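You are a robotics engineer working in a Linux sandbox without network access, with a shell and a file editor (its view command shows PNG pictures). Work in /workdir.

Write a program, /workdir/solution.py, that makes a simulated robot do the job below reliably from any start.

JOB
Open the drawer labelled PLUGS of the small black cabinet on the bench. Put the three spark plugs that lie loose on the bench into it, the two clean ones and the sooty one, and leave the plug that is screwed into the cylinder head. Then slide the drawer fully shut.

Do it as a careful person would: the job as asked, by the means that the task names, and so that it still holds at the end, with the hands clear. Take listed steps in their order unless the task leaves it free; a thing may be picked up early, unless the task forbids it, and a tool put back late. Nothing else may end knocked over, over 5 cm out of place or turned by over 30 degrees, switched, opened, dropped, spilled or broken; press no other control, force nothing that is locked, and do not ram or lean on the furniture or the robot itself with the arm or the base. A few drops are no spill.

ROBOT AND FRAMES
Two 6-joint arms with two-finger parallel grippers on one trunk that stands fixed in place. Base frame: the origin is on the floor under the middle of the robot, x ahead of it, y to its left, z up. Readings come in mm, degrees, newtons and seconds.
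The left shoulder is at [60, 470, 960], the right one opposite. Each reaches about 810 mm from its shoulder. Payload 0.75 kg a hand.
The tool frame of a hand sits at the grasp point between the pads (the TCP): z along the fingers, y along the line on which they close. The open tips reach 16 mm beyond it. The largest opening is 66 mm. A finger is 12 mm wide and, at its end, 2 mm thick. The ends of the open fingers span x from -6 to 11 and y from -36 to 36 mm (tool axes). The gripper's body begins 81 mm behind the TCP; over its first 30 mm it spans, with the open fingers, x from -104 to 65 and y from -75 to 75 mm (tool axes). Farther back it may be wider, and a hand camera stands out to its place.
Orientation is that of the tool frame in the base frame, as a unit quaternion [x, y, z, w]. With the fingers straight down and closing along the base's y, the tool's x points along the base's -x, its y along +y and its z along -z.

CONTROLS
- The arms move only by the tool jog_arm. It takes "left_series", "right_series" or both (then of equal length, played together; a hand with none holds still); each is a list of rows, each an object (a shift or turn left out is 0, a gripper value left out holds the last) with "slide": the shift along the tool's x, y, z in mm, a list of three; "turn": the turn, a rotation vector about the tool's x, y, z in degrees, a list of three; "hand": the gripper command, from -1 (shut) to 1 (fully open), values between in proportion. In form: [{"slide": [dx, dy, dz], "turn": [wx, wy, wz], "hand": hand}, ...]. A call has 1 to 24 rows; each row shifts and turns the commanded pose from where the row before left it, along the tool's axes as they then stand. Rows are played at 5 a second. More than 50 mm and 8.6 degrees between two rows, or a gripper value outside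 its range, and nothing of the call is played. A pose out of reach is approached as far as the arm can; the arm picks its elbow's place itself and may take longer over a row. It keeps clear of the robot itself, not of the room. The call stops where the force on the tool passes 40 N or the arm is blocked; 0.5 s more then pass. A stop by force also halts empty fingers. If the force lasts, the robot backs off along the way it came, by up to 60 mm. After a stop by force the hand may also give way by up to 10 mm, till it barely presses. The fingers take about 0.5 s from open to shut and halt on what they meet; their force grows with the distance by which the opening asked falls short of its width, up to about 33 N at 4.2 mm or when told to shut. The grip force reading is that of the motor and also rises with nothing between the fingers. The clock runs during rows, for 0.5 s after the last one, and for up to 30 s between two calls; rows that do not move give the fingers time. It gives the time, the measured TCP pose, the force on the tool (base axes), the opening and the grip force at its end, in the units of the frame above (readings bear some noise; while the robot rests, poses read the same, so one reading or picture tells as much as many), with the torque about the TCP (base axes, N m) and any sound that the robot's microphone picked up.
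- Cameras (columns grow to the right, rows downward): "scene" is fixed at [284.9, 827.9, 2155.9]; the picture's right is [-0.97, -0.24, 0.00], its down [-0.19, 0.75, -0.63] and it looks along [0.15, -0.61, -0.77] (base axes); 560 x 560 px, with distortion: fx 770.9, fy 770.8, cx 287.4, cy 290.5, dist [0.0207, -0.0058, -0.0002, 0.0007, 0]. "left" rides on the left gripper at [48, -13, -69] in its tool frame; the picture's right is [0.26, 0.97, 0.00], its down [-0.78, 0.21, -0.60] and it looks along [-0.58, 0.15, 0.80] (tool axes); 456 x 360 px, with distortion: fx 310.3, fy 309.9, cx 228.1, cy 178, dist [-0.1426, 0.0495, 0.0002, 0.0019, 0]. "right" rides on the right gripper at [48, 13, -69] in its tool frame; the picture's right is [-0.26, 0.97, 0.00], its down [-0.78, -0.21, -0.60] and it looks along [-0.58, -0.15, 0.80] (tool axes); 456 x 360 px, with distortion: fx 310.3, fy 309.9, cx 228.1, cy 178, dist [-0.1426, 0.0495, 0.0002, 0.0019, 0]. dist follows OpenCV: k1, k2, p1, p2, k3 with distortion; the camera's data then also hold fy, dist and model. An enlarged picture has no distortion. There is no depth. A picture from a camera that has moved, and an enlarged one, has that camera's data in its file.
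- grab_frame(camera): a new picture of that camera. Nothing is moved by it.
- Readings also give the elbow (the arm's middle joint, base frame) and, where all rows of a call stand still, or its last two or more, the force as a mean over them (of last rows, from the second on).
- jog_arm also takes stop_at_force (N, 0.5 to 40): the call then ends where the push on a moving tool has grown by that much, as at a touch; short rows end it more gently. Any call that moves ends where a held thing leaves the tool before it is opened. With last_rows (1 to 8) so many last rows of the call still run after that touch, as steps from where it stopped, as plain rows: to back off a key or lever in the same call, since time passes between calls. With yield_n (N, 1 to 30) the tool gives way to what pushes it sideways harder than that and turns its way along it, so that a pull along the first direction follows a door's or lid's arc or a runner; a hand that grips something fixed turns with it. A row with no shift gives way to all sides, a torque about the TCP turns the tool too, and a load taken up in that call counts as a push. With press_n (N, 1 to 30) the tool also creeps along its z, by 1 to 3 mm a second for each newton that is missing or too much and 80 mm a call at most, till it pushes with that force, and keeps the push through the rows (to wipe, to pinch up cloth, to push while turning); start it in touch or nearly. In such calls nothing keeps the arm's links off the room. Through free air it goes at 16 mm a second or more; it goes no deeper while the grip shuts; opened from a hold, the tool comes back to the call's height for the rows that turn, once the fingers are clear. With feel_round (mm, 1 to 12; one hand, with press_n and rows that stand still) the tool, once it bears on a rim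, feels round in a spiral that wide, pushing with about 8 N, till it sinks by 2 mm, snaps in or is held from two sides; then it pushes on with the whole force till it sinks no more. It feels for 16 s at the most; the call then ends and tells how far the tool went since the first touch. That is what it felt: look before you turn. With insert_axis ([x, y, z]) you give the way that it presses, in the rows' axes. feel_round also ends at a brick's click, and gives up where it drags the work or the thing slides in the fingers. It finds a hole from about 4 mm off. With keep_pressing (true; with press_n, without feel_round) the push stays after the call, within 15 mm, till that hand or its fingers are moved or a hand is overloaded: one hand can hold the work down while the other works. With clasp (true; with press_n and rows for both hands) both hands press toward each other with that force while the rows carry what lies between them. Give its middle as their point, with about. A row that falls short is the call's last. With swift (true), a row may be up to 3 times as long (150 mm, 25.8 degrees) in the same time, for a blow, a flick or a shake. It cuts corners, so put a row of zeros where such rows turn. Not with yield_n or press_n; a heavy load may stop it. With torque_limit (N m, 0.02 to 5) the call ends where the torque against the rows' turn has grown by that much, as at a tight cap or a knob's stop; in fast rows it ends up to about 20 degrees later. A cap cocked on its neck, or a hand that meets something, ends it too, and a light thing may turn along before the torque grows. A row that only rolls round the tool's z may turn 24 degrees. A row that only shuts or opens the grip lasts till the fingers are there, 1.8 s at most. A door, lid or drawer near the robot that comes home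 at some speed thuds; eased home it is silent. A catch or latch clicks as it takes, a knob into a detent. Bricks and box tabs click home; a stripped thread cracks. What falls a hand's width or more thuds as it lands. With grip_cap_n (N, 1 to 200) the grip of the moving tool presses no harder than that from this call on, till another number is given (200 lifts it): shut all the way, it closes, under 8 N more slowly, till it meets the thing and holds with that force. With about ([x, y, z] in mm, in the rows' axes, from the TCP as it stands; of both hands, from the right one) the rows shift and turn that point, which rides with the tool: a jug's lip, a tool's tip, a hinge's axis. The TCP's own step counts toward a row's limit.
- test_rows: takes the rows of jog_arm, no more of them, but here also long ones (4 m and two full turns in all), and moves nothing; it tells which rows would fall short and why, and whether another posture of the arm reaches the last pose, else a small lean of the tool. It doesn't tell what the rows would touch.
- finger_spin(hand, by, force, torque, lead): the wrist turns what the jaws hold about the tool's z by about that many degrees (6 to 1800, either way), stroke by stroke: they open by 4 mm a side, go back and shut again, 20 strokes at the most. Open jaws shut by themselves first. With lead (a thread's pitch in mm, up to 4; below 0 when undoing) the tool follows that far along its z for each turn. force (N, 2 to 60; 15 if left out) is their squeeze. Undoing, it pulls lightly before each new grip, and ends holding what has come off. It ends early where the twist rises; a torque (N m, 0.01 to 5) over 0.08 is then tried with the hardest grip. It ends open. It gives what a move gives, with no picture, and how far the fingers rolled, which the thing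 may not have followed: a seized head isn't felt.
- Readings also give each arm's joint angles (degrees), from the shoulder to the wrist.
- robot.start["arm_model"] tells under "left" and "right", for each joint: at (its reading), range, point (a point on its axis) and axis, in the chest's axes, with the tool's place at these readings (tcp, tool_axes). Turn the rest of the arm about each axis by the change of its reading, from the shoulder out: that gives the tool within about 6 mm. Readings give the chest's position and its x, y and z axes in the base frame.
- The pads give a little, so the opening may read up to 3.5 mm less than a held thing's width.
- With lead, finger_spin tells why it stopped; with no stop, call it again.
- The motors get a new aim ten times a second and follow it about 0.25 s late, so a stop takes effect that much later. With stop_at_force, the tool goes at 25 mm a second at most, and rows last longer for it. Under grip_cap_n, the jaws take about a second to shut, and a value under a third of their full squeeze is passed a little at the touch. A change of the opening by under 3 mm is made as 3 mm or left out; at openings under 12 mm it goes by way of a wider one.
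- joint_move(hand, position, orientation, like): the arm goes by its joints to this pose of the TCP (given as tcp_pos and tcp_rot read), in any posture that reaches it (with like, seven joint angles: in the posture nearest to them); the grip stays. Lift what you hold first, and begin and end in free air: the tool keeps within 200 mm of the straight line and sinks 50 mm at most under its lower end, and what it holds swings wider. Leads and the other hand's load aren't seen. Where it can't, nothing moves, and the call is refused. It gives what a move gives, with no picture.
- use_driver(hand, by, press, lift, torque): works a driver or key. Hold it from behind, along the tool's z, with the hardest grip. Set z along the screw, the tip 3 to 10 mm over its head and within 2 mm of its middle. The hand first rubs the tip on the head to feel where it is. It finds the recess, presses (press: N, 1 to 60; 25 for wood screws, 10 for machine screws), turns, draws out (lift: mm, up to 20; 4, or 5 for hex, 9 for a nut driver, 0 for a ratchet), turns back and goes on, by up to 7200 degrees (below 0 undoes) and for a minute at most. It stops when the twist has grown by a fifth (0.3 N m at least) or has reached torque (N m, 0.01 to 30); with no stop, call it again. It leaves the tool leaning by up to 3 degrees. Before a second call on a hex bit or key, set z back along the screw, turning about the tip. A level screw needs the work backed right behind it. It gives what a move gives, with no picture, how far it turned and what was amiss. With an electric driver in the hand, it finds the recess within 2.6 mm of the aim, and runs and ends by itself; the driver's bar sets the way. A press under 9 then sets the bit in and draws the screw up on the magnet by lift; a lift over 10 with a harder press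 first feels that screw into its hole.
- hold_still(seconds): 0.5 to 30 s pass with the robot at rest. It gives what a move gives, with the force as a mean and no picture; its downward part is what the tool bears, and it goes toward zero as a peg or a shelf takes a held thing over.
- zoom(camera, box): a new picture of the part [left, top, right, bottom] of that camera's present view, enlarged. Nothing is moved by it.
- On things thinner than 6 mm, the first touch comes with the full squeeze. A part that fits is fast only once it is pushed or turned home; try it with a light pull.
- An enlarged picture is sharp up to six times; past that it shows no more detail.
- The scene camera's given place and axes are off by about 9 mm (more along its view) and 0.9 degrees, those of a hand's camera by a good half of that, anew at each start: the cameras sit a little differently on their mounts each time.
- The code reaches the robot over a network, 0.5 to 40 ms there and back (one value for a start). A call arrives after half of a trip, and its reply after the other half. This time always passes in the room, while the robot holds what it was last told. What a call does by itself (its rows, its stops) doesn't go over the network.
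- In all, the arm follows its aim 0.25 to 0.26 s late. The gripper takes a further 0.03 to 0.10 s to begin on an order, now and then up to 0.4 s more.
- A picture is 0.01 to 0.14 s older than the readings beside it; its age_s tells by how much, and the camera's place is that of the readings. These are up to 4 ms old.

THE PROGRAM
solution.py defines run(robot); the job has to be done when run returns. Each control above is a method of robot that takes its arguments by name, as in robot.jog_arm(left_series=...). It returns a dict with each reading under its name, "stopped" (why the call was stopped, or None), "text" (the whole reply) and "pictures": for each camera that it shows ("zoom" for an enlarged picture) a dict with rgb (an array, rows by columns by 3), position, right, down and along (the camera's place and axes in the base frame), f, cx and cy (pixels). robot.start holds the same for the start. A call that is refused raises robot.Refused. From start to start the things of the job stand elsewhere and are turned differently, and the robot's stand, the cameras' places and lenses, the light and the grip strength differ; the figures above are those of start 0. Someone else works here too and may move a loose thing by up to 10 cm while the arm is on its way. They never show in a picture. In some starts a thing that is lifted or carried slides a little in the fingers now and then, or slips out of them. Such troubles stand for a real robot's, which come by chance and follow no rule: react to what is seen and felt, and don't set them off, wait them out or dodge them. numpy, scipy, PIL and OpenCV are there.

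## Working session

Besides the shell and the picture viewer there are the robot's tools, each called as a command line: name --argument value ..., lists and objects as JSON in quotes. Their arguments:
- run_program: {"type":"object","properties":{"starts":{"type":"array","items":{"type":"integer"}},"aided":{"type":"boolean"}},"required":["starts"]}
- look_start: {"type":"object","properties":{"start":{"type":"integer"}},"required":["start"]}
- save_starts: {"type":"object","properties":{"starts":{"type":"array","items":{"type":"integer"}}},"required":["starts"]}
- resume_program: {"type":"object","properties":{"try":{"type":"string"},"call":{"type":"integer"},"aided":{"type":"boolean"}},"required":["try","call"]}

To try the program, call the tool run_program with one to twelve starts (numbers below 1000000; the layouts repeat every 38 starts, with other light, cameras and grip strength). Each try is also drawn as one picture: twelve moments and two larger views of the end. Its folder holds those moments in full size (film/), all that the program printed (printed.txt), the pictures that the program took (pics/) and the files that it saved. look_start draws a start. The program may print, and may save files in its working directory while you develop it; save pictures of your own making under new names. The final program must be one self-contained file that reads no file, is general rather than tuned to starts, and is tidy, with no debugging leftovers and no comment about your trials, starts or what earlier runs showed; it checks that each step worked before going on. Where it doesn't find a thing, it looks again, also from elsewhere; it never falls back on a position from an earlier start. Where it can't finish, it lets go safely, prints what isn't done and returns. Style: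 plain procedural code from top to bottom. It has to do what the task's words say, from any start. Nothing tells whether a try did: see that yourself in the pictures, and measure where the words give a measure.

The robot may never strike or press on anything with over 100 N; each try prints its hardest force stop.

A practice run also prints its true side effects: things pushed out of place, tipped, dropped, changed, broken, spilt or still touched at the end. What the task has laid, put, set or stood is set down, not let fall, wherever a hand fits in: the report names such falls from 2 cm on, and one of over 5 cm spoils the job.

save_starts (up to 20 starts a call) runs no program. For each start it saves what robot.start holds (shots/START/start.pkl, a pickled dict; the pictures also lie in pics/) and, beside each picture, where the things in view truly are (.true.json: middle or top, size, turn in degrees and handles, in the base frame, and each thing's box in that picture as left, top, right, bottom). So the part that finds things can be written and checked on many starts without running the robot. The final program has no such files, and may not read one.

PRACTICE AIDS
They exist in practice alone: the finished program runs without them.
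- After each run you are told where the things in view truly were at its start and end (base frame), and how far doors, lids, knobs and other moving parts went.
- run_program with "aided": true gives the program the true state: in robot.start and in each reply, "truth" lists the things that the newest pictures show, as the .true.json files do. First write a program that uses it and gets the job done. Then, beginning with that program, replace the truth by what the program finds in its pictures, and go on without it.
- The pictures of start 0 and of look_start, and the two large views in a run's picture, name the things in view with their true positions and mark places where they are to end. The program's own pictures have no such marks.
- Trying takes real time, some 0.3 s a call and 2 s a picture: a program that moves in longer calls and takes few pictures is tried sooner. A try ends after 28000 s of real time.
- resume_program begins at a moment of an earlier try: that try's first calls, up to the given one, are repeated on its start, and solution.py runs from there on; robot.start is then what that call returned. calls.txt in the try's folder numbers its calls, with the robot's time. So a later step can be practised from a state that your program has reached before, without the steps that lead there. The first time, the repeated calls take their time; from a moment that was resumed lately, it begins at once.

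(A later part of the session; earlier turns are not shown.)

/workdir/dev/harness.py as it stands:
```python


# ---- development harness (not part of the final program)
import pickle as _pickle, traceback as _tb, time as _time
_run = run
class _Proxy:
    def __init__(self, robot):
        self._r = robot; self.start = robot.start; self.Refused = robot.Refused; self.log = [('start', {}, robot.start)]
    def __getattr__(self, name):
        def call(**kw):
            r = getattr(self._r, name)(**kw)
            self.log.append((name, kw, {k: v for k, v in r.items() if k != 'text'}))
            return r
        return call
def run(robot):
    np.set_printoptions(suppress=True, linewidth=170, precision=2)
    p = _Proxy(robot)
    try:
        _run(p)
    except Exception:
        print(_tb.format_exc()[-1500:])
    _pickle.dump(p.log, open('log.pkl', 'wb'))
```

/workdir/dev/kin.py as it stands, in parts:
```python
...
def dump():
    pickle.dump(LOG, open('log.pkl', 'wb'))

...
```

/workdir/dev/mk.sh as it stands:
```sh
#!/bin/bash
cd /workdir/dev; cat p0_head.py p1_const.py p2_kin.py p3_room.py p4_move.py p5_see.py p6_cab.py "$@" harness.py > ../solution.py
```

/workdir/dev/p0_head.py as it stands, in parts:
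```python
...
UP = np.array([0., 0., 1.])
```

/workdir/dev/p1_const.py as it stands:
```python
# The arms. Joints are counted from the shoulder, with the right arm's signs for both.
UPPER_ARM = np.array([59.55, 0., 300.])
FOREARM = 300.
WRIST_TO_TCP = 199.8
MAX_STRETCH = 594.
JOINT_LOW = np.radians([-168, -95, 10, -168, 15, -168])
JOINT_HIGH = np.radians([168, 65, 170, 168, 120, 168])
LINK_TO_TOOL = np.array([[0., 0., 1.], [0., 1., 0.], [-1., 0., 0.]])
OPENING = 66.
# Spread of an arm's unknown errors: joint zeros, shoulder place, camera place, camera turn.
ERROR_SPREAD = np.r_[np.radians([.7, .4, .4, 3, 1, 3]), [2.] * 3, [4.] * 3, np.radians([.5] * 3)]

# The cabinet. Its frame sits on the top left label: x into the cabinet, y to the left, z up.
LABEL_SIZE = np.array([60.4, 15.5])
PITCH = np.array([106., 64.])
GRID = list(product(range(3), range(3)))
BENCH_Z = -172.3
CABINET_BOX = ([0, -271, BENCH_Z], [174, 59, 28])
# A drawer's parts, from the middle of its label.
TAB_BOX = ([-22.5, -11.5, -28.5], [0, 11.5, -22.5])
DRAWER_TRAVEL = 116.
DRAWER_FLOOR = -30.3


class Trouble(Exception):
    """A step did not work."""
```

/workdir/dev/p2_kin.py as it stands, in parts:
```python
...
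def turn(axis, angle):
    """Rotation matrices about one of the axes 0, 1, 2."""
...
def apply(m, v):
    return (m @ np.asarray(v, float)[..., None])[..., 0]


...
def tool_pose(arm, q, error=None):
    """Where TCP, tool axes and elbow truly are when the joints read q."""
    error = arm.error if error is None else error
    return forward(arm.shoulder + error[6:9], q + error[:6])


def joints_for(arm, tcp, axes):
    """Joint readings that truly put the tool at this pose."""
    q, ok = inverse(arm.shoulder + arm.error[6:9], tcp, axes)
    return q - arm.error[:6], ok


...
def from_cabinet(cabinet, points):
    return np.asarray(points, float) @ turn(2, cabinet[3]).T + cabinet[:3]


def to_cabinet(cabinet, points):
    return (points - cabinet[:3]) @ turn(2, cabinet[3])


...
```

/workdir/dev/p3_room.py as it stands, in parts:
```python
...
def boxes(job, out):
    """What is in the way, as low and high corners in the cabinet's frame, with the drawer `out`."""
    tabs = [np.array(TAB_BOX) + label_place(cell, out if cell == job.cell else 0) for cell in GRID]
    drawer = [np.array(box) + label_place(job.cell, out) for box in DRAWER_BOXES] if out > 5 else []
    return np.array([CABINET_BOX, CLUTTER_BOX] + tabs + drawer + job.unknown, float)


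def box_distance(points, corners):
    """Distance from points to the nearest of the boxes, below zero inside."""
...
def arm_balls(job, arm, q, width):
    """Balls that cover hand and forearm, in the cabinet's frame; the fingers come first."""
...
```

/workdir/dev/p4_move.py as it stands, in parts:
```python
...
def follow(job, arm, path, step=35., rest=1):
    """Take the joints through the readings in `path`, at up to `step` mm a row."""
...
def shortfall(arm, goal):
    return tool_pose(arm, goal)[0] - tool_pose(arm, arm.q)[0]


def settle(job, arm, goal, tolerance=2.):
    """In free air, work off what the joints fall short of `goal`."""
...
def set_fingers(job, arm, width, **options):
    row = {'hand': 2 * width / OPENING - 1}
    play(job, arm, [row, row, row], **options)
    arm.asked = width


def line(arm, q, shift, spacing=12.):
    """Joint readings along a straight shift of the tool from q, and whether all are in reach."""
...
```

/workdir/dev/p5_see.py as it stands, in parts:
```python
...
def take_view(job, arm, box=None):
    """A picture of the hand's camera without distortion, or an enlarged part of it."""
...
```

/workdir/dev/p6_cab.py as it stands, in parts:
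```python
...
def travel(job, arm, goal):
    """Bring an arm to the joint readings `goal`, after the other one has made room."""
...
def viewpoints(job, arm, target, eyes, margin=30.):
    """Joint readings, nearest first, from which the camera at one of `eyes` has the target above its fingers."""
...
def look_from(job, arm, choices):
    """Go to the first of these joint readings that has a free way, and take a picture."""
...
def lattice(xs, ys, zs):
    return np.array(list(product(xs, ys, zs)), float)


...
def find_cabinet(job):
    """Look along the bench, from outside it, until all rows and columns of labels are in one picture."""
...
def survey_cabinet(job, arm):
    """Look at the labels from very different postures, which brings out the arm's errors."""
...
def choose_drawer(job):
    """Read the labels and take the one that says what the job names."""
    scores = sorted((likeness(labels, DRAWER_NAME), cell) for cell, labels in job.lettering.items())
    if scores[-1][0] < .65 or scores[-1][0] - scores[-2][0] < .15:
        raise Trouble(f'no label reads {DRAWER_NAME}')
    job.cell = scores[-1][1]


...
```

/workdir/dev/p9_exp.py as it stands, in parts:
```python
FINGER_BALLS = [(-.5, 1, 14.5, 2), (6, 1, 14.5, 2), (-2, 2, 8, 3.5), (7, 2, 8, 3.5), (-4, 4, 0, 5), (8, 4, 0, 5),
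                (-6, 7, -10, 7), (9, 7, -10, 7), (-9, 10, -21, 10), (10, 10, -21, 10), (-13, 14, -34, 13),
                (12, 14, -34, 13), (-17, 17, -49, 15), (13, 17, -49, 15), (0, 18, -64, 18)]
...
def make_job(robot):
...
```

View /workdir/tmp/a.png

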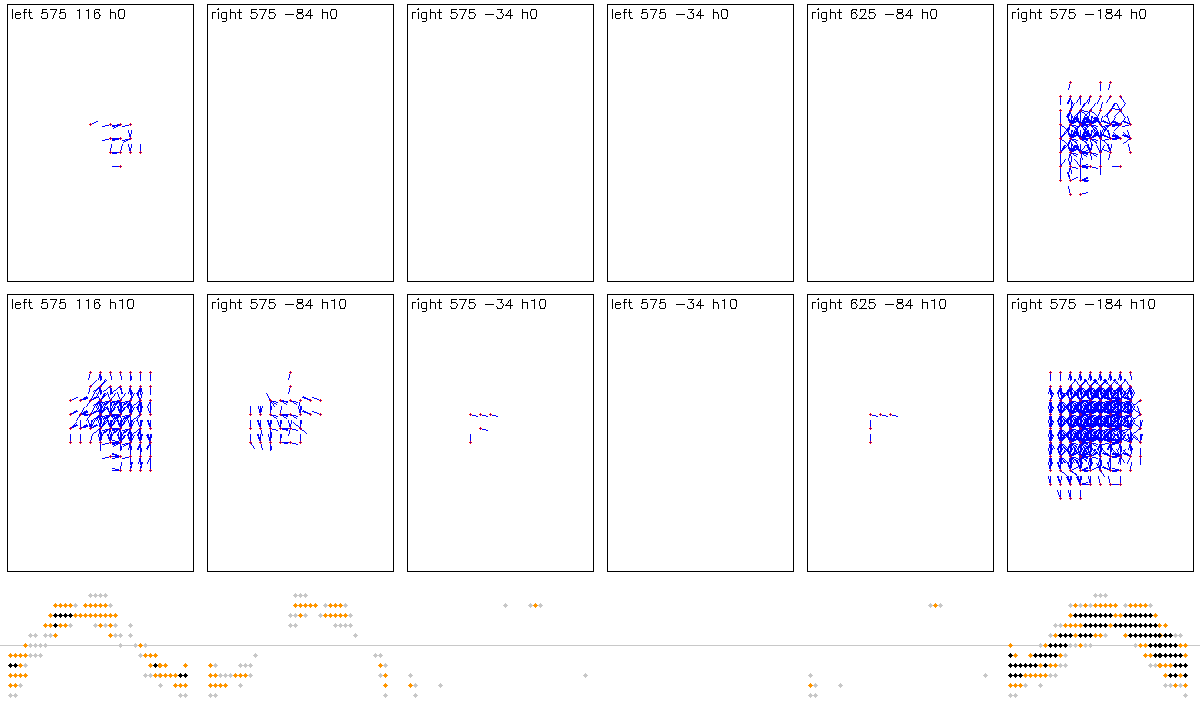

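```bash
cd /workdir/dev; cat > p7_plan.py <<'EOF'
# ---------------------------------------------------------------- planning grasps

def heading(yaw):
    return turn(2, yaw)[..., 0]


def plug_balls(place, along):
    """Centres of the balls that cover a plug whose hexagon is at `place`."""
    return place[..., None, :] + PLUG_BALLS[:, :1] * along[..., None, :]


def grasp_axes(yaw, grasp, roll):
    """Tool axes for a grasp of a lying plug, rolled about the plug's own axis."""
    return turn(2, yaw) @ turn(0, roll) @ turn(1, np.pi + grasp[..., 1]) @ turn(2, grasp[..., 2])


def in_hand(grasp):
    """Where a grasp has the plug's hexagon and its axis, in tool axes."""
    along = grasp_axes(0., grasp, 0.)[..., 0, :]
    return PINCH - grasp[..., :1] * along, along


def stretch_cost(arm, tcp, axes):
    far = np.linalg.norm(tcp - axes[..., 2] * WRIST_TO_TCP - arm.shoulder, axis=-1)
    return .1 * np.maximum(far - 570, 0)


def bench_grasps(job, arm, places, yaws, out, others):
    """For plugs lying at these places, and each grasp: its least cost and the joint readings for it."""
    spot, kind, roll = (index.ravel() for index in np.indices((len(places), len(GRASPS), len(ROLLS))))
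    axes = grasp_axes(yaws[spot], GRASPS[kind], ROLLS[roll])
    tcp = places[spot] - apply(axes, in_hand(GRASPS)[0][kind])
    q, ok = joints_for(arm, tcp, axes)
    above, ok_above = joints_for(arm, tcp - axes[..., 2] * STAND_OFF, axes)
    ok = np.flatnonzero(ok & ok_above)
    room = np.full(len(ok), np.inf)
    for part in np.array_split(np.arange(len(ok)), len(ok) // 4000 + 1):
        for pose, need in ((q, 0), (above, 4)):
            centres, radii = arm_balls(job, arm, pose[ok[part]], PICK_WIDTH)
            gaps = box_distance(centres, boxes(job, out))
            gaps[:, FINGER_COUNT:] = np.minimum(gaps[:, FINGER_COUNT:] - 3, centres[:, FINGER_COUNT:, 2] - BENCH_Z - 3)
            for other in others:
                balls = to_cabinet(job.cabinet, plug_balls(other.place, heading(other.yaw)))
                for ball, radius in zip(balls, PLUG_BALLS[:, 1]):
                    gaps = np.minimum(gaps, np.linalg.norm(centres - ball, axis=-1) - radius)
            room[part] = np.minimum(room[part], (gaps - radii).min(-1) - need)
    lean = np.degrees(np.abs([GRASPS[kind[ok], 1], ROLLS[roll[ok]]]))
    cost = np.full(len(spot), np.inf)
    cost[ok] = (np.where(room > 2, .6 * np.maximum(12 - room, 0), np.inf) + (lean[0] / 30)**2 + (lean[1] / 16)**2
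                + stretch_cost(arm, tcp[ok], axes[ok]))
    cost, q = cost.reshape(-1, len(GRASPS), len(ROLLS)), q.reshape(-1, len(GRASPS), len(ROLLS), 6)
    best = cost.argmin(-1)[..., None]
    return np.take_along_axis(cost, best, -1)[..., 0], np.take_along_axis(q, best[..., None], -2)[..., 0, :]


EOF
cat >> p9_exp.py <<'EOF'

PLUG_BALLS = np.array([(-27, 3), (-19, 7.5), (-11, 7.5), (-3, 10), (3, 10), (14, 7), (25, 7), (36, 6.5), (49, 2.5)])
PLUG_HEIGHT = 9.5
PINCH = np.array([2.5, 0, 8.5])
GRASPS = np.array(list(product((0, 21, 31), np.radians(np.arange(-45, 46, 11.25)), (0, np.pi))))
ROLLS = np.radians([0, 10, -10, 20, -20, 30, -30, 38, -38])
PICK_WIDTH = 38.
STAND_OFF = 60.
FINGER_COUNT = 2 * len(FINGER_BALLS)
EOF
cat > e6.py <<'EOF'
def run(robot):
    job = make_job(robot)
    find_cabinet(job)
    T = robot.start['truth']
    h = np.array([t for t in T if t['name'] == 'plugs drawer'][0]['handles'][0])
    e0 = job.cabinet[:3] - h - [11, 0, 25.3]
    for arm in job.arms.values():
        survey_cabinet(job, arm)
    choose_drawer(job)
    print('cab', e0, job.cabinet[:3] - h - [11, 0, 25.3], job.cell)
    views = []
    def truth():
        return [t for t in robot.log[-1][2]['truth'] if 'spark plug' in t['name'] and 'tester' not in t['name']]
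    def keep(tag, v):
        if v is None: print('no view', tag); return
        d = dict(vars(v)); d['arm'] = v.arm.name; d['truth'] = truth(); views.append((tag, d))
    for y in (-480, -330, -180, -30, 120, 270, 420):
        c = from_cabinet(job.cabinet, [-70 if -300 < y < 80 else -20, y, BENCH_Z])
        if abs(c[1]) > 640: continue
        a = job.arms['left' if c[1] > 0 else 'right']
        keep('survey', look_from(job, a, viewpoints(job, a, c, c + lattice((-170, -130, -90), (-40, 0, 40), (250, 290)))))
    rng = np.random.default_rng(int(abs(robot.start['pictures']['scene']['position'][0])))
    order = rng.permutation([0, 21, 31])
    for k in range(3):
        def now(): 
            t = truth()[k]; yaw = np.radians(t['yaw']); return np.array([*t['centre'][:2], job.cabinet[2] + BENCH_Z + PLUG_HEIGHT]) - 13 * heading(yaw), yaw
        robot.hold_still(seconds=.5)
        place, yaw = now()
        def plan():
            best = None
            for a in job.arms.values():
                c, q = bench_grasps(job, a, place[None], np.array([yaw]), 0, [])
                c = c[0] + 1000 * (GRASPS[:, 0] != order[k])
                if best is None or c.min() < best[0]: best = (c.min(), a, c.argmin(), q[0, c.argmin()])
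            return best
        cost, arm, g, q = plan()
        if cost > 500: print('no grasp'); continue
        v = look_from(job, arm, viewpoints(job, arm, place, place + lattice((-110, -70, -30), (-50, 0, 50), (130, 160)), 22)); keep('close', v)
        for _ in range(2):
            z = tool_pose(arm, q)[1][:, 2]
            up = line(arm, q, -z * STAND_OFF)[0]
            set_fingers(job, arm, PICK_WIDTH)
            travel(job, arm, up[-1]); settle(job, arm, up[-1], 3)
            keep('standoff', take_view(job, arm))
            p2, y2 = now()
            if np.linalg.norm(p2 - place) < 3: break
            print('MOVED', p2 - place); place, yaw = p2, y2; cost, arm, g, q = plan()
        follow(job, arm, list(up[-2::-1]) + [q], step=12); e1 = shortfall(arm, q)
        if np.linalg.norm(e1) > 2: settle(job, arm, q)
        e2 = shortfall(arm, q)
        set_fingers(job, arm, 0)
        arm.held = plug_balls(*in_hand(GRASPS[g]))
        print(k, arm.name[0], 's', order[k], 'a', np.degrees(GRASPS[g, 1]), 'cost %.1f' % cost, e1.round(0), e2.round(0), 'w', arm.width)
        out = []
        def rel():
            t = truth()[k]; tcp, R, _ = tool_pose(arm, arm.q); hexa, al = in_hand(GRASPS[g])
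            out.append('%s/%d:%d/%.0f' % (''.join('%+d' % round(v) for v in R.T @ (t['centre'] - tcp) - hexa - 13 * al), t['tilt'], round(np.degrees(np.arcsin(abs((R @ al)[2])))), arm.width))
        rel()
        try:
            follow(job, arm, up, step=15); rel(); keep('held', take_view(job, arm))
            for d in ([-20, -40, 0, 0, 0, 0], [-20, 40, -15, 0, 15, 0]):
                hi = up[-1] + np.radians([0, -14, 8, 0, -10, 0] if d[1] < 0 else [0, -16, 10, 20, -25, 10])
                follow(job, arm, [hi], step=22); rel()
            robot.hold_still(seconds=5); rel()
            follow(job, arm, [up[-1]], step=22); rel()
            settle(job, arm, up[-1], 3)
            follow(job, arm, list(up[-2::-1]) + [q], step=12)
        except Trouble as e:
            print(e); robot.hold_still(seconds=2); print(truth()[k]); up = line(arm, arm.q, UP * 20)[0]
        print('  ', ' '.join(out))
        arm.held = None
        set_fingers(job, arm, PICK_WIDTH)
        follow(job, arm, up, step=15)
        set_fingers(job, arm, OPENING)
    import pickle
    pickle.dump((views, job.cabinet, {n: vars(a) for n, a in job.arms.items()}), open('views.pkl', 'wb'))
EOF
./mk.sh p7_plan.py p9_exp.py e6.py
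```

```text
(no output)
```

run_program --starts '[1,2,4]' --aided true

```text
start 1: the program ran to its end; ended at 0 s after 0 calls; force stops 0; side effects: none; picture: runs/009_start1/film.png
truly, at the start (base frame, mm): plugs drawer middle [645.0, 116.0, 1073.0], slid to 0.0 (shut 0.0, open 121.0); spark plug middle [470.0, -165.0, 930.0], turned 121.0 degrees; sooty spark plug middle [539.0, 380.0, 930.0], turned -132.0 degrees; spark plug middle [654.0, 328.0, 930.0], turned 47.0 degrees
truly, at the end (base frame, mm): plugs drawer middle [645.0, 116.0, 1073.0], slid to 0.0 (shut 0.0, open 121.0); spark plug middle [470.0, -165.0, 930.0], turned 121.0 degrees; sooty spark plug middle [539.0, 380.0, 930.0], turned -132.0 degrees; spark plug middle [654.0, 328.0, 930.0], turned 47.0 degrees
truly, parts that move: plugs drawer slides from 0 (shut) to 121 (open) mm: 0 at the start, 0 to 0 on the way, 0 at the end
Traceback (most recent call last):
  File "solution.py", line 831, in run
    _run(p)
    ~~~~^^^
  File "solution.py", line 739, in run
    find_cabinet(job)
    ~~~~~~~~~~~~^^^^^
  File "solution.py", line 594, in find_cabinet
    raise Trouble('the cabinet was not found')
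<run_path>.Trouble: the cabinet was not found

start 2: the program ran to its end; ended at 0 s after 0 calls; force stops 0; side effects: none; picture: runs/009_start2/film.png
truly, at the start (base frame, mm): plugs drawer middle [645.0, -84.0, 1073.0], slid to 0.0 (shut 0.0, open 121.0); spark plug middle [463.0, -251.0, 930.0], turned -3.0 degrees; sooty spark plug middle [494.0, 256.0, 930.0], turned 107.0 degrees; spark plug middle [591.0, 30.0, 930.0], turned -36.0 degrees; nuts drawer middle [645.0, -296.0, 1073.0], slid to 0.0 (shut 0.0, open 121.0); needles drawer middle [645.0, -295.0, 1009.0], slid to 0.0 (shut 0.0, open 121.0); gaskets drawer middle [645.0, -295.0, 945.0], slid to 0.0 (shut 0.0, open 121.0); screwdriver middle [690.0, 426.0, 931.0], turned -90.0 degrees
truly, at the end (base frame, mm): plugs drawer middle [645.0, -84.0, 1073.0], slid to 0.0 (shut 0.0, open 121.0); spark plug middle [463.0, -251.0, 930.0], turned -3.0 degrees; sooty spark plug middle [494.0, 256.0, 930.0], turned 107.0 degrees; spark plug middle [591.0, 30.0, 930.0], turned -36.0 degrees; nuts drawer middle [645.0, -296.0, 1073.0], slid to 0.0 (shut 0.0, open 121.0); needles drawer middle [645.0, -295.0, 1009.0], slid to 0.0 (shut 0.0, open 121.0); gaskets drawer middle [645.0, -295.0, 945.0], slid to 0.0 (shut 0.0, open 121.0); screwdriver middle [690.0, 426.0, 931.0], turned -90.0 degrees
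truly, parts that move: plugs drawer slides from 0 (shut) to 121 (open) mm: 0 at the start, 0 to 0 on the way, 0 at the end; nuts drawer slides from 0 (shut) to 121 (open) mm: 0 at the start, 0 to 0 on the way, 0 at the end; needles drawer slides from 0 (shut) to 121 (open) mm: 0 at the start, 0 to 0 on the way, 0 at the end; gaskets drawer slides from 0 (shut) to 121 (open) mm: 0 at the start, 0 to 0 on the way, 0 at the end
Traceback (most recent call last):
  File "solution.py", line 831, in run
    _run(p)
    ~~~~^^^
  File "solution.py", line 739, in run
    find_cabinet(job)
    ~~~~~~~~~~~~^^^^^
  File "solution.py", line 594, in find_cabinet
    raise Trouble('the cabinet was not found')
<run_path>.Trouble: the cabinet was not found

start 4: the program ran to its end; ended at 0 s after 0 calls; force stops 0; side effects: none; picture: runs/009_start4/film.png
truly, at the start (base frame, mm): plugs drawer middle [695.0, -84.0, 1073.0], slid to 0.0 (shut 0.0, open 121.0); spark plug middle [550.0, -328.0, 930.0], turned 118.0 degrees; sooty spark plug middle [639.0, 278.0, 930.0], turned 177.0 degrees; spark plug middle [527.0, 169.0, 930.0], turned -176.0 degrees; nuts drawer middle [695.0, -296.0, 1073.0], slid to 0.0 (shut 0.0, open 121.0)
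truly, at the end (base frame, mm): plugs drawer middle [695.0, -84.0, 1073.0], slid to 0.0 (shut 0.0, open 121.0); spark plug middle [550.0, -328.0, 930.0], turned 118.0 degrees; sooty spark plug middle [639.0, 278.0, 930.0], turned 177.0 degrees; spark plug middle [527.0, 169.0, 930.0], turned -176.0 degrees; nuts drawer middle [695.0, -296.0, 1073.0], slid to 0.0 (shut 0.0, open 121.0)
truly, parts that move: plugs drawer slides from 0 (shut) to 121 (open) mm: 0 at the start, 0 to 0 on the way, 0 at the end; nuts drawer slides from 0 (shut) to 121 (open) mm: 0 at the start, 0 to 0 on the way, 0 at the end
Traceback (most recent call last):
  File "solution.py", line 831, in run
    _run(p)
    ~~~~^^^
  File "solution.py", line 739, in run
    find_cabinet(job)
    ~~~~~~~~~~~~^^^^^
  File "solution.py", line 594, in find_cabinet
    raise Trouble('the cabinet was not found')
<run_path>.Trouble: the cabinet was not found
```

```bash
cd /workdir/dev; ls; cat mk.sh; cat p0_head.py p1_const.py p2_kin.py p3_room.py
```

```text
base0.py
e1.py
e2.py
e3.py
e4.py
e5.py
e6.py
harness.py
kin.py
lab.py
letters.pkl
lib.py
mk.sh
obs.pkl
obs2.pkl
p0_head.py
p1_const.py
p2_kin.py
p3_room.py
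p4_move.py
p5_see.py
p6_cab.py
p7_plan.py
p9_exp.py
t1.py
t2.py
t3.py
t4.py
t5.py
t6.py
t7.py
t8.py
#!/bin/bash
cd /workdir/dev; cat p0_head.py p1_const.py p2_kin.py p3_room.py p4_move.py p5_see.py p6_cab.py "$@" harness.py > ../solution.py
"""Put the loose spark plugs into the cabinet's PLUGS drawer, then shut the drawer.

The cabinet's nine labels serve as a measuring target: they give its place, the height of the
bench and the errors of both arms and hand cameras. Plugs are found with the hand cameras. A plug
that the arm at the drawer cannot take is first passed on by way of a free place on the bench.
Lengths are in mm and angles in radians; poses are in the base frame unless said otherwise.
"""
from itertools import product
from types import SimpleNamespace

import cv2
import numpy as np
from scipy.ndimage import map_coordinates
from scipy.optimize import least_squares, minimize
from scipy.spatial.transform import Rotation

HANDS = ('left', 'right')
UP = np.array([0., 0., 1.])

# The arms. Joints are counted from the shoulder, with the right arm's signs for both.
UPPER_ARM = np.array([59.55, 0., 300.])
FOREARM = 300.
WRIST_TO_TCP = 199.8
MAX_STRETCH = 594.
JOINT_LOW = np.radians([-168, -95, 10, -168, 15, -168])
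JOINT_HIGH = np.radians([168, 65, 170, 168, 120, 168])
LINK_TO_TOOL = np.array([[0., 0., 1.], [0., 1., 0.], [-1., 0., 0.]])
OPENING = 66.
# Spread of an arm's unknown errors: joint zeros, shoulder place, camera place, camera turn.
ERROR_SPREAD = np.r_[np.radians([.7, .4, .4, 3, 1, 3]), [2.] * 3, [4.] * 3, np.radians([.5] * 3)]

# The cabinet. Its frame sits on the top left label: x into the cabinet, y to the left, z up.
LABEL_SIZE = np.array([60.4, 15.5])
PITCH = np.array([106., 64.])
GRID = list(product(range(3), range(3)))
BENCH_Z = -172.3
CABINET_BOX = ([0, -271, BENCH_Z], [174, 59, 28])
# A drawer's parts, from the middle of its label.
TAB_BOX = ([-22.5, -11.5, -28.5], [0, 11.5, -22.5])
DRAWER_TRAVEL = 116.
DRAWER_FLOOR = -30.3


class Trouble(Exception):
    """A step did not work."""


# ---------------------------------------------------------------- geometry

def unit(v):
    v = np.asarray(v, float)
    return v / np.linalg.norm(v, axis=-1, keepdims=True)


def turn(axis, angle):
    """Rotation matrices about one of the axes 0, 1, 2."""
    angle = np.asarray(angle, float)
    i, j = (axis + 1) % 3, (axis + 2) % 3
    m = np.zeros(angle.shape + (3, 3))
    m[..., axis, axis] = 1
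    m[..., i, i] = m[..., j, j] = np.cos(angle)
    m[..., j, i] = np.sin(angle)
    m[..., i, j] = -np.sin(angle)
    return m


def spin(vector):
    return Rotation.from_rotvec(vector).as_matrix()


def flip(m):
    return np.swapaxes(m, -1, -2)


def apply(m, v):
    return (m @ np.asarray(v, float)[..., None])[..., 0]


def forward(shoulder, q):
    """TCP, tool axes and elbow for joint angles q."""
    upper = turn(2, q[..., 0]) @ turn(1, q[..., 1])
    fore = upper @ turn(1, q[..., 2] - np.pi / 2)
    axes = fore @ turn(0, q[..., 3]) @ turn(1, q[..., 4]) @ turn(0, q[..., 5]) @ LINK_TO_TOOL
    elbow = shoulder + upper @ UPPER_ARM
    return elbow + fore[..., 0] * FOREARM + axes[..., 2] * WRIST_TO_TCP, axes, elbow


def inverse(shoulder, tcp, axes):
    """Joint angles with the elbow up, and whether they are within easy reach."""
    wrist = tcp - axes[..., 2] * WRIST_TO_TCP - shoulder
    far, upper = np.linalg.norm(wrist, axis=-1), np.linalg.norm(UPPER_ARM)
    rise = np.arcsin(wrist[..., 2] / far)
    at_shoulder = np.arccos(np.clip((upper**2 + far**2 - FOREARM**2) / (2 * upper * far), -1, 1))
    at_wrist = np.arccos(np.clip((FOREARM**2 + far**2 - upper**2) / (2 * FOREARM * far), -1, 1))
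    waist = np.arctan2(wrist[..., 1], wrist[..., 0])
    lift = np.arctan2(UPPER_ARM[2], UPPER_ARM[0]) - rise - at_shoulder
    droop = at_wrist - rise
    m = flip(turn(2, waist) @ turn(1, droop)) @ axes @ LINK_TO_TOOL.T
    q = np.stack([waist, lift, droop - lift + np.pi / 2, np.arctan2(m[..., 1, 0], -m[..., 2, 0]),
                  np.arccos(np.clip(m[..., 0, 0], -1, 1)), np.arctan2(m[..., 0, 1], m[..., 0, 2])], -1)
    return q, (far < MAX_STRETCH) & (q > JOINT_LOW).all(-1) & (q < JOINT_HIGH).all(-1)


def tool_pose(arm, q, error=None):
    """Where TCP, tool axes and elbow truly are when the joints read q."""
    error = arm.error if error is None else error
    return forward(arm.shoulder + error[6:9], q + error[:6])


def joints_for(arm, tcp, axes):
    """Joint readings that truly put the tool at this pose."""
    q, ok = inverse(arm.shoulder + arm.error[6:9], tcp, axes)
    return q - arm.error[:6], ok


def camera_pose(arm, q, error=None):
    error = arm.error if error is None else error
    tcp, axes, _ = tool_pose(arm, q, error)
    return tcp + axes @ (arm.lens + error[9:12]), axes @ spin(error[12:15]) @ arm.lens_axes


def from_cabinet(cabinet, points):
    return np.asarray(points, float) @ turn(2, cabinet[3]).T + cabinet[:3]


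def to_cabinet(cabinet, points):
    return (points - cabinet[:3]) @ turn(2, cabinet[3])


def label_place(cell, out=0.):
    return np.array([-out, -cell[0] * PITCH[0], -cell[1] * PITCH[1]])


def label_corners(cell, out=0.):
    signs = np.array([[0, 1, 1], [0, -1, 1], [0, -1, -1], [0, 1, -1]])
    return label_place(cell, out) + signs * np.r_[0, LABEL_SIZE / 2]


# ---------------------------------------------------------------- keeping clear

def hand_balls(arm, width):
    """Balls that cover a hand: centres in tool axes, and radii."""
    balls = [(x, side * (width / 2 + y), z, r) for side in (1, -1) for x, y, z, r in FINGER_BALLS]
    balls += BODY_BALLS + [(*(arm.lens + offset), r) for *offset, r in CAMERA_BALLS]
    balls = np.array(balls, float)
    return balls[:, :3], balls[:, 3]


def boxes(job, out):
    """What is in the way, as low and high corners in the cabinet's frame, with the drawer `out`."""
    tabs = [np.array(TAB_BOX) + label_place(cell, out if cell == job.cell else 0) for cell in GRID]
    drawer = [np.array(box) + label_place(job.cell, out) for box in DRAWER_BOXES] if out > 5 else []
    return np.array([CABINET_BOX, CLUTTER_BOX] + tabs + drawer + job.unknown, float)


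def box_distance(points, corners):
    """Distance from points to the nearest of the boxes, below zero inside."""
    nearest = np.full(points.shape[:-1], np.inf, np.float32)
    points = points.astype(np.float32)
    for low, high in corners.astype(np.float32):
        x, y, z = (np.abs(points[..., i] - (low[i] + high[i]) / 2) - (high[i] - low[i]) / 2 for i in range(3))
        outside = np.sqrt(np.maximum(x, 0)**2 + np.maximum(y, 0)**2 + np.maximum(z, 0)**2)
        nearest = np.minimum(nearest, outside + np.minimum(np.maximum(np.maximum(x, y), z), 0))
    return nearest


def arm_balls(job, arm, q, width):
    """Balls that cover hand and forearm, in the cabinet's frame; the fingers come first."""
    tcp, axes, elbow = tool_pose(arm, q)
    centres, radii = hand_balls(arm, width)
    wrist = tcp - axes[..., 2] * WRIST_TO_TCP
    forearm = wrist[..., None, :] + np.linspace(0, .6, 5)[:, None] * (elbow - wrist)[..., None, :]
    centres = np.concatenate([tcp[..., None, :] + centres @ flip(axes), forearm], -2)
    return to_cabinet(job.cabinet, centres), np.r_[radii, [42] * 5]


def clearance(job, arm, q):
    """The least room between the arm, with what it holds, and the things around."""
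    centres, radii = arm_balls(job, arm, q, arm.asked if arm.held is None else 22)
    if arm.held is not None:
        tcp, axes, _ = tool_pose(arm, q)
        centres = np.concatenate([centres, to_cabinet(job.cabinet, tcp[..., None, :] + arm.held @ flip(axes))], -2)
        radii = np.r_[radii, [11] * len(arm.held)]
    return (np.minimum(box_distance(centres, boxes(job, job.out)), centres[..., 2] - BENCH_Z - 20) - radii).min(-1)


def route(job, arm, goal, margin=22.):
    """Joint readings by which the arm gets to `goal` with room to spare; None if there is no way."""
    start = arm.q
    ends = [(tool_pose(arm, q)[0], min(clearance(job, arm, q), margin) - 2) for q in (start, goal)]

    def cost(a, b):
        q = np.linspace(a, b, 24, axis=-2)
        tcp = tool_pose(arm, q)[0]
        need = np.minimum.reduce([np.full(q.shape[:-1], margin)]
                                 + [room + .15 * np.linalg.norm(tcp - end, axis=-1) for end, room in ends])
        steps = np.linalg.norm(np.diff(tcp, axis=-2), axis=-1)
        if arm.held is not None:
            over_floor = np.maximum(-SAFE_DEPTH - to_cabinet(job.cabinet, tcp)[..., 1:, 0], 0)
            steps = steps * (1 + over_floor / 15)
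        length = steps.sum(-1) + 60 * np.linalg.norm(b - a, axis=-1)
        return np.where((clearance(job, arm, q) >= need).all(-1), length, np.inf)

    direct = cost(start, goal)
    if direct < np.inf and arm.held is None:
        return [goal]
    vias = np.array([start + part * (goal - start) + np.radians([waist, lift, elbow, 0, tip, 0])
                     for part, waist, lift, elbow, tip in product((0, .5, 1), (-14, 0, 14), (0, -8, -16, -28, -42),
                                                                  (-14, 0, 14, 30), (0, -18))])
    vias = vias[(vias > JOINT_LOW).all(1) & (vias < JOINT_HIGH).all(1)]
    vias = vias[clearance(job, arm, vias) > margin / 2]
    first, second = cost(np.broadcast_to(start, vias.shape), vias), cost(vias, np.broadcast_to(goal, vias.shape))
    places = tool_pose(arm, vias)[0]
    hope = first[:, None] + np.linalg.norm(places[:, None] - places, axis=-1) + second
    a, b = np.unravel_index(np.argsort(hope, axis=None)[:1500], hope.shape)
    best, path = direct, [goal]
    for part in range(0, len(a), 300):
        i, j = a[part:part + 300], b[part:part + 300]
        total = first[i] + cost(vias[i], vias[j]) + second[j] + 30 * (i != j)
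        if total.min() < best:
            best, path = total.min(), [vias[i[total.argmin()]], vias[j[total.argmin()]], goal]
        if best < np.inf:
            break
    return path if best < np.inf else None
```

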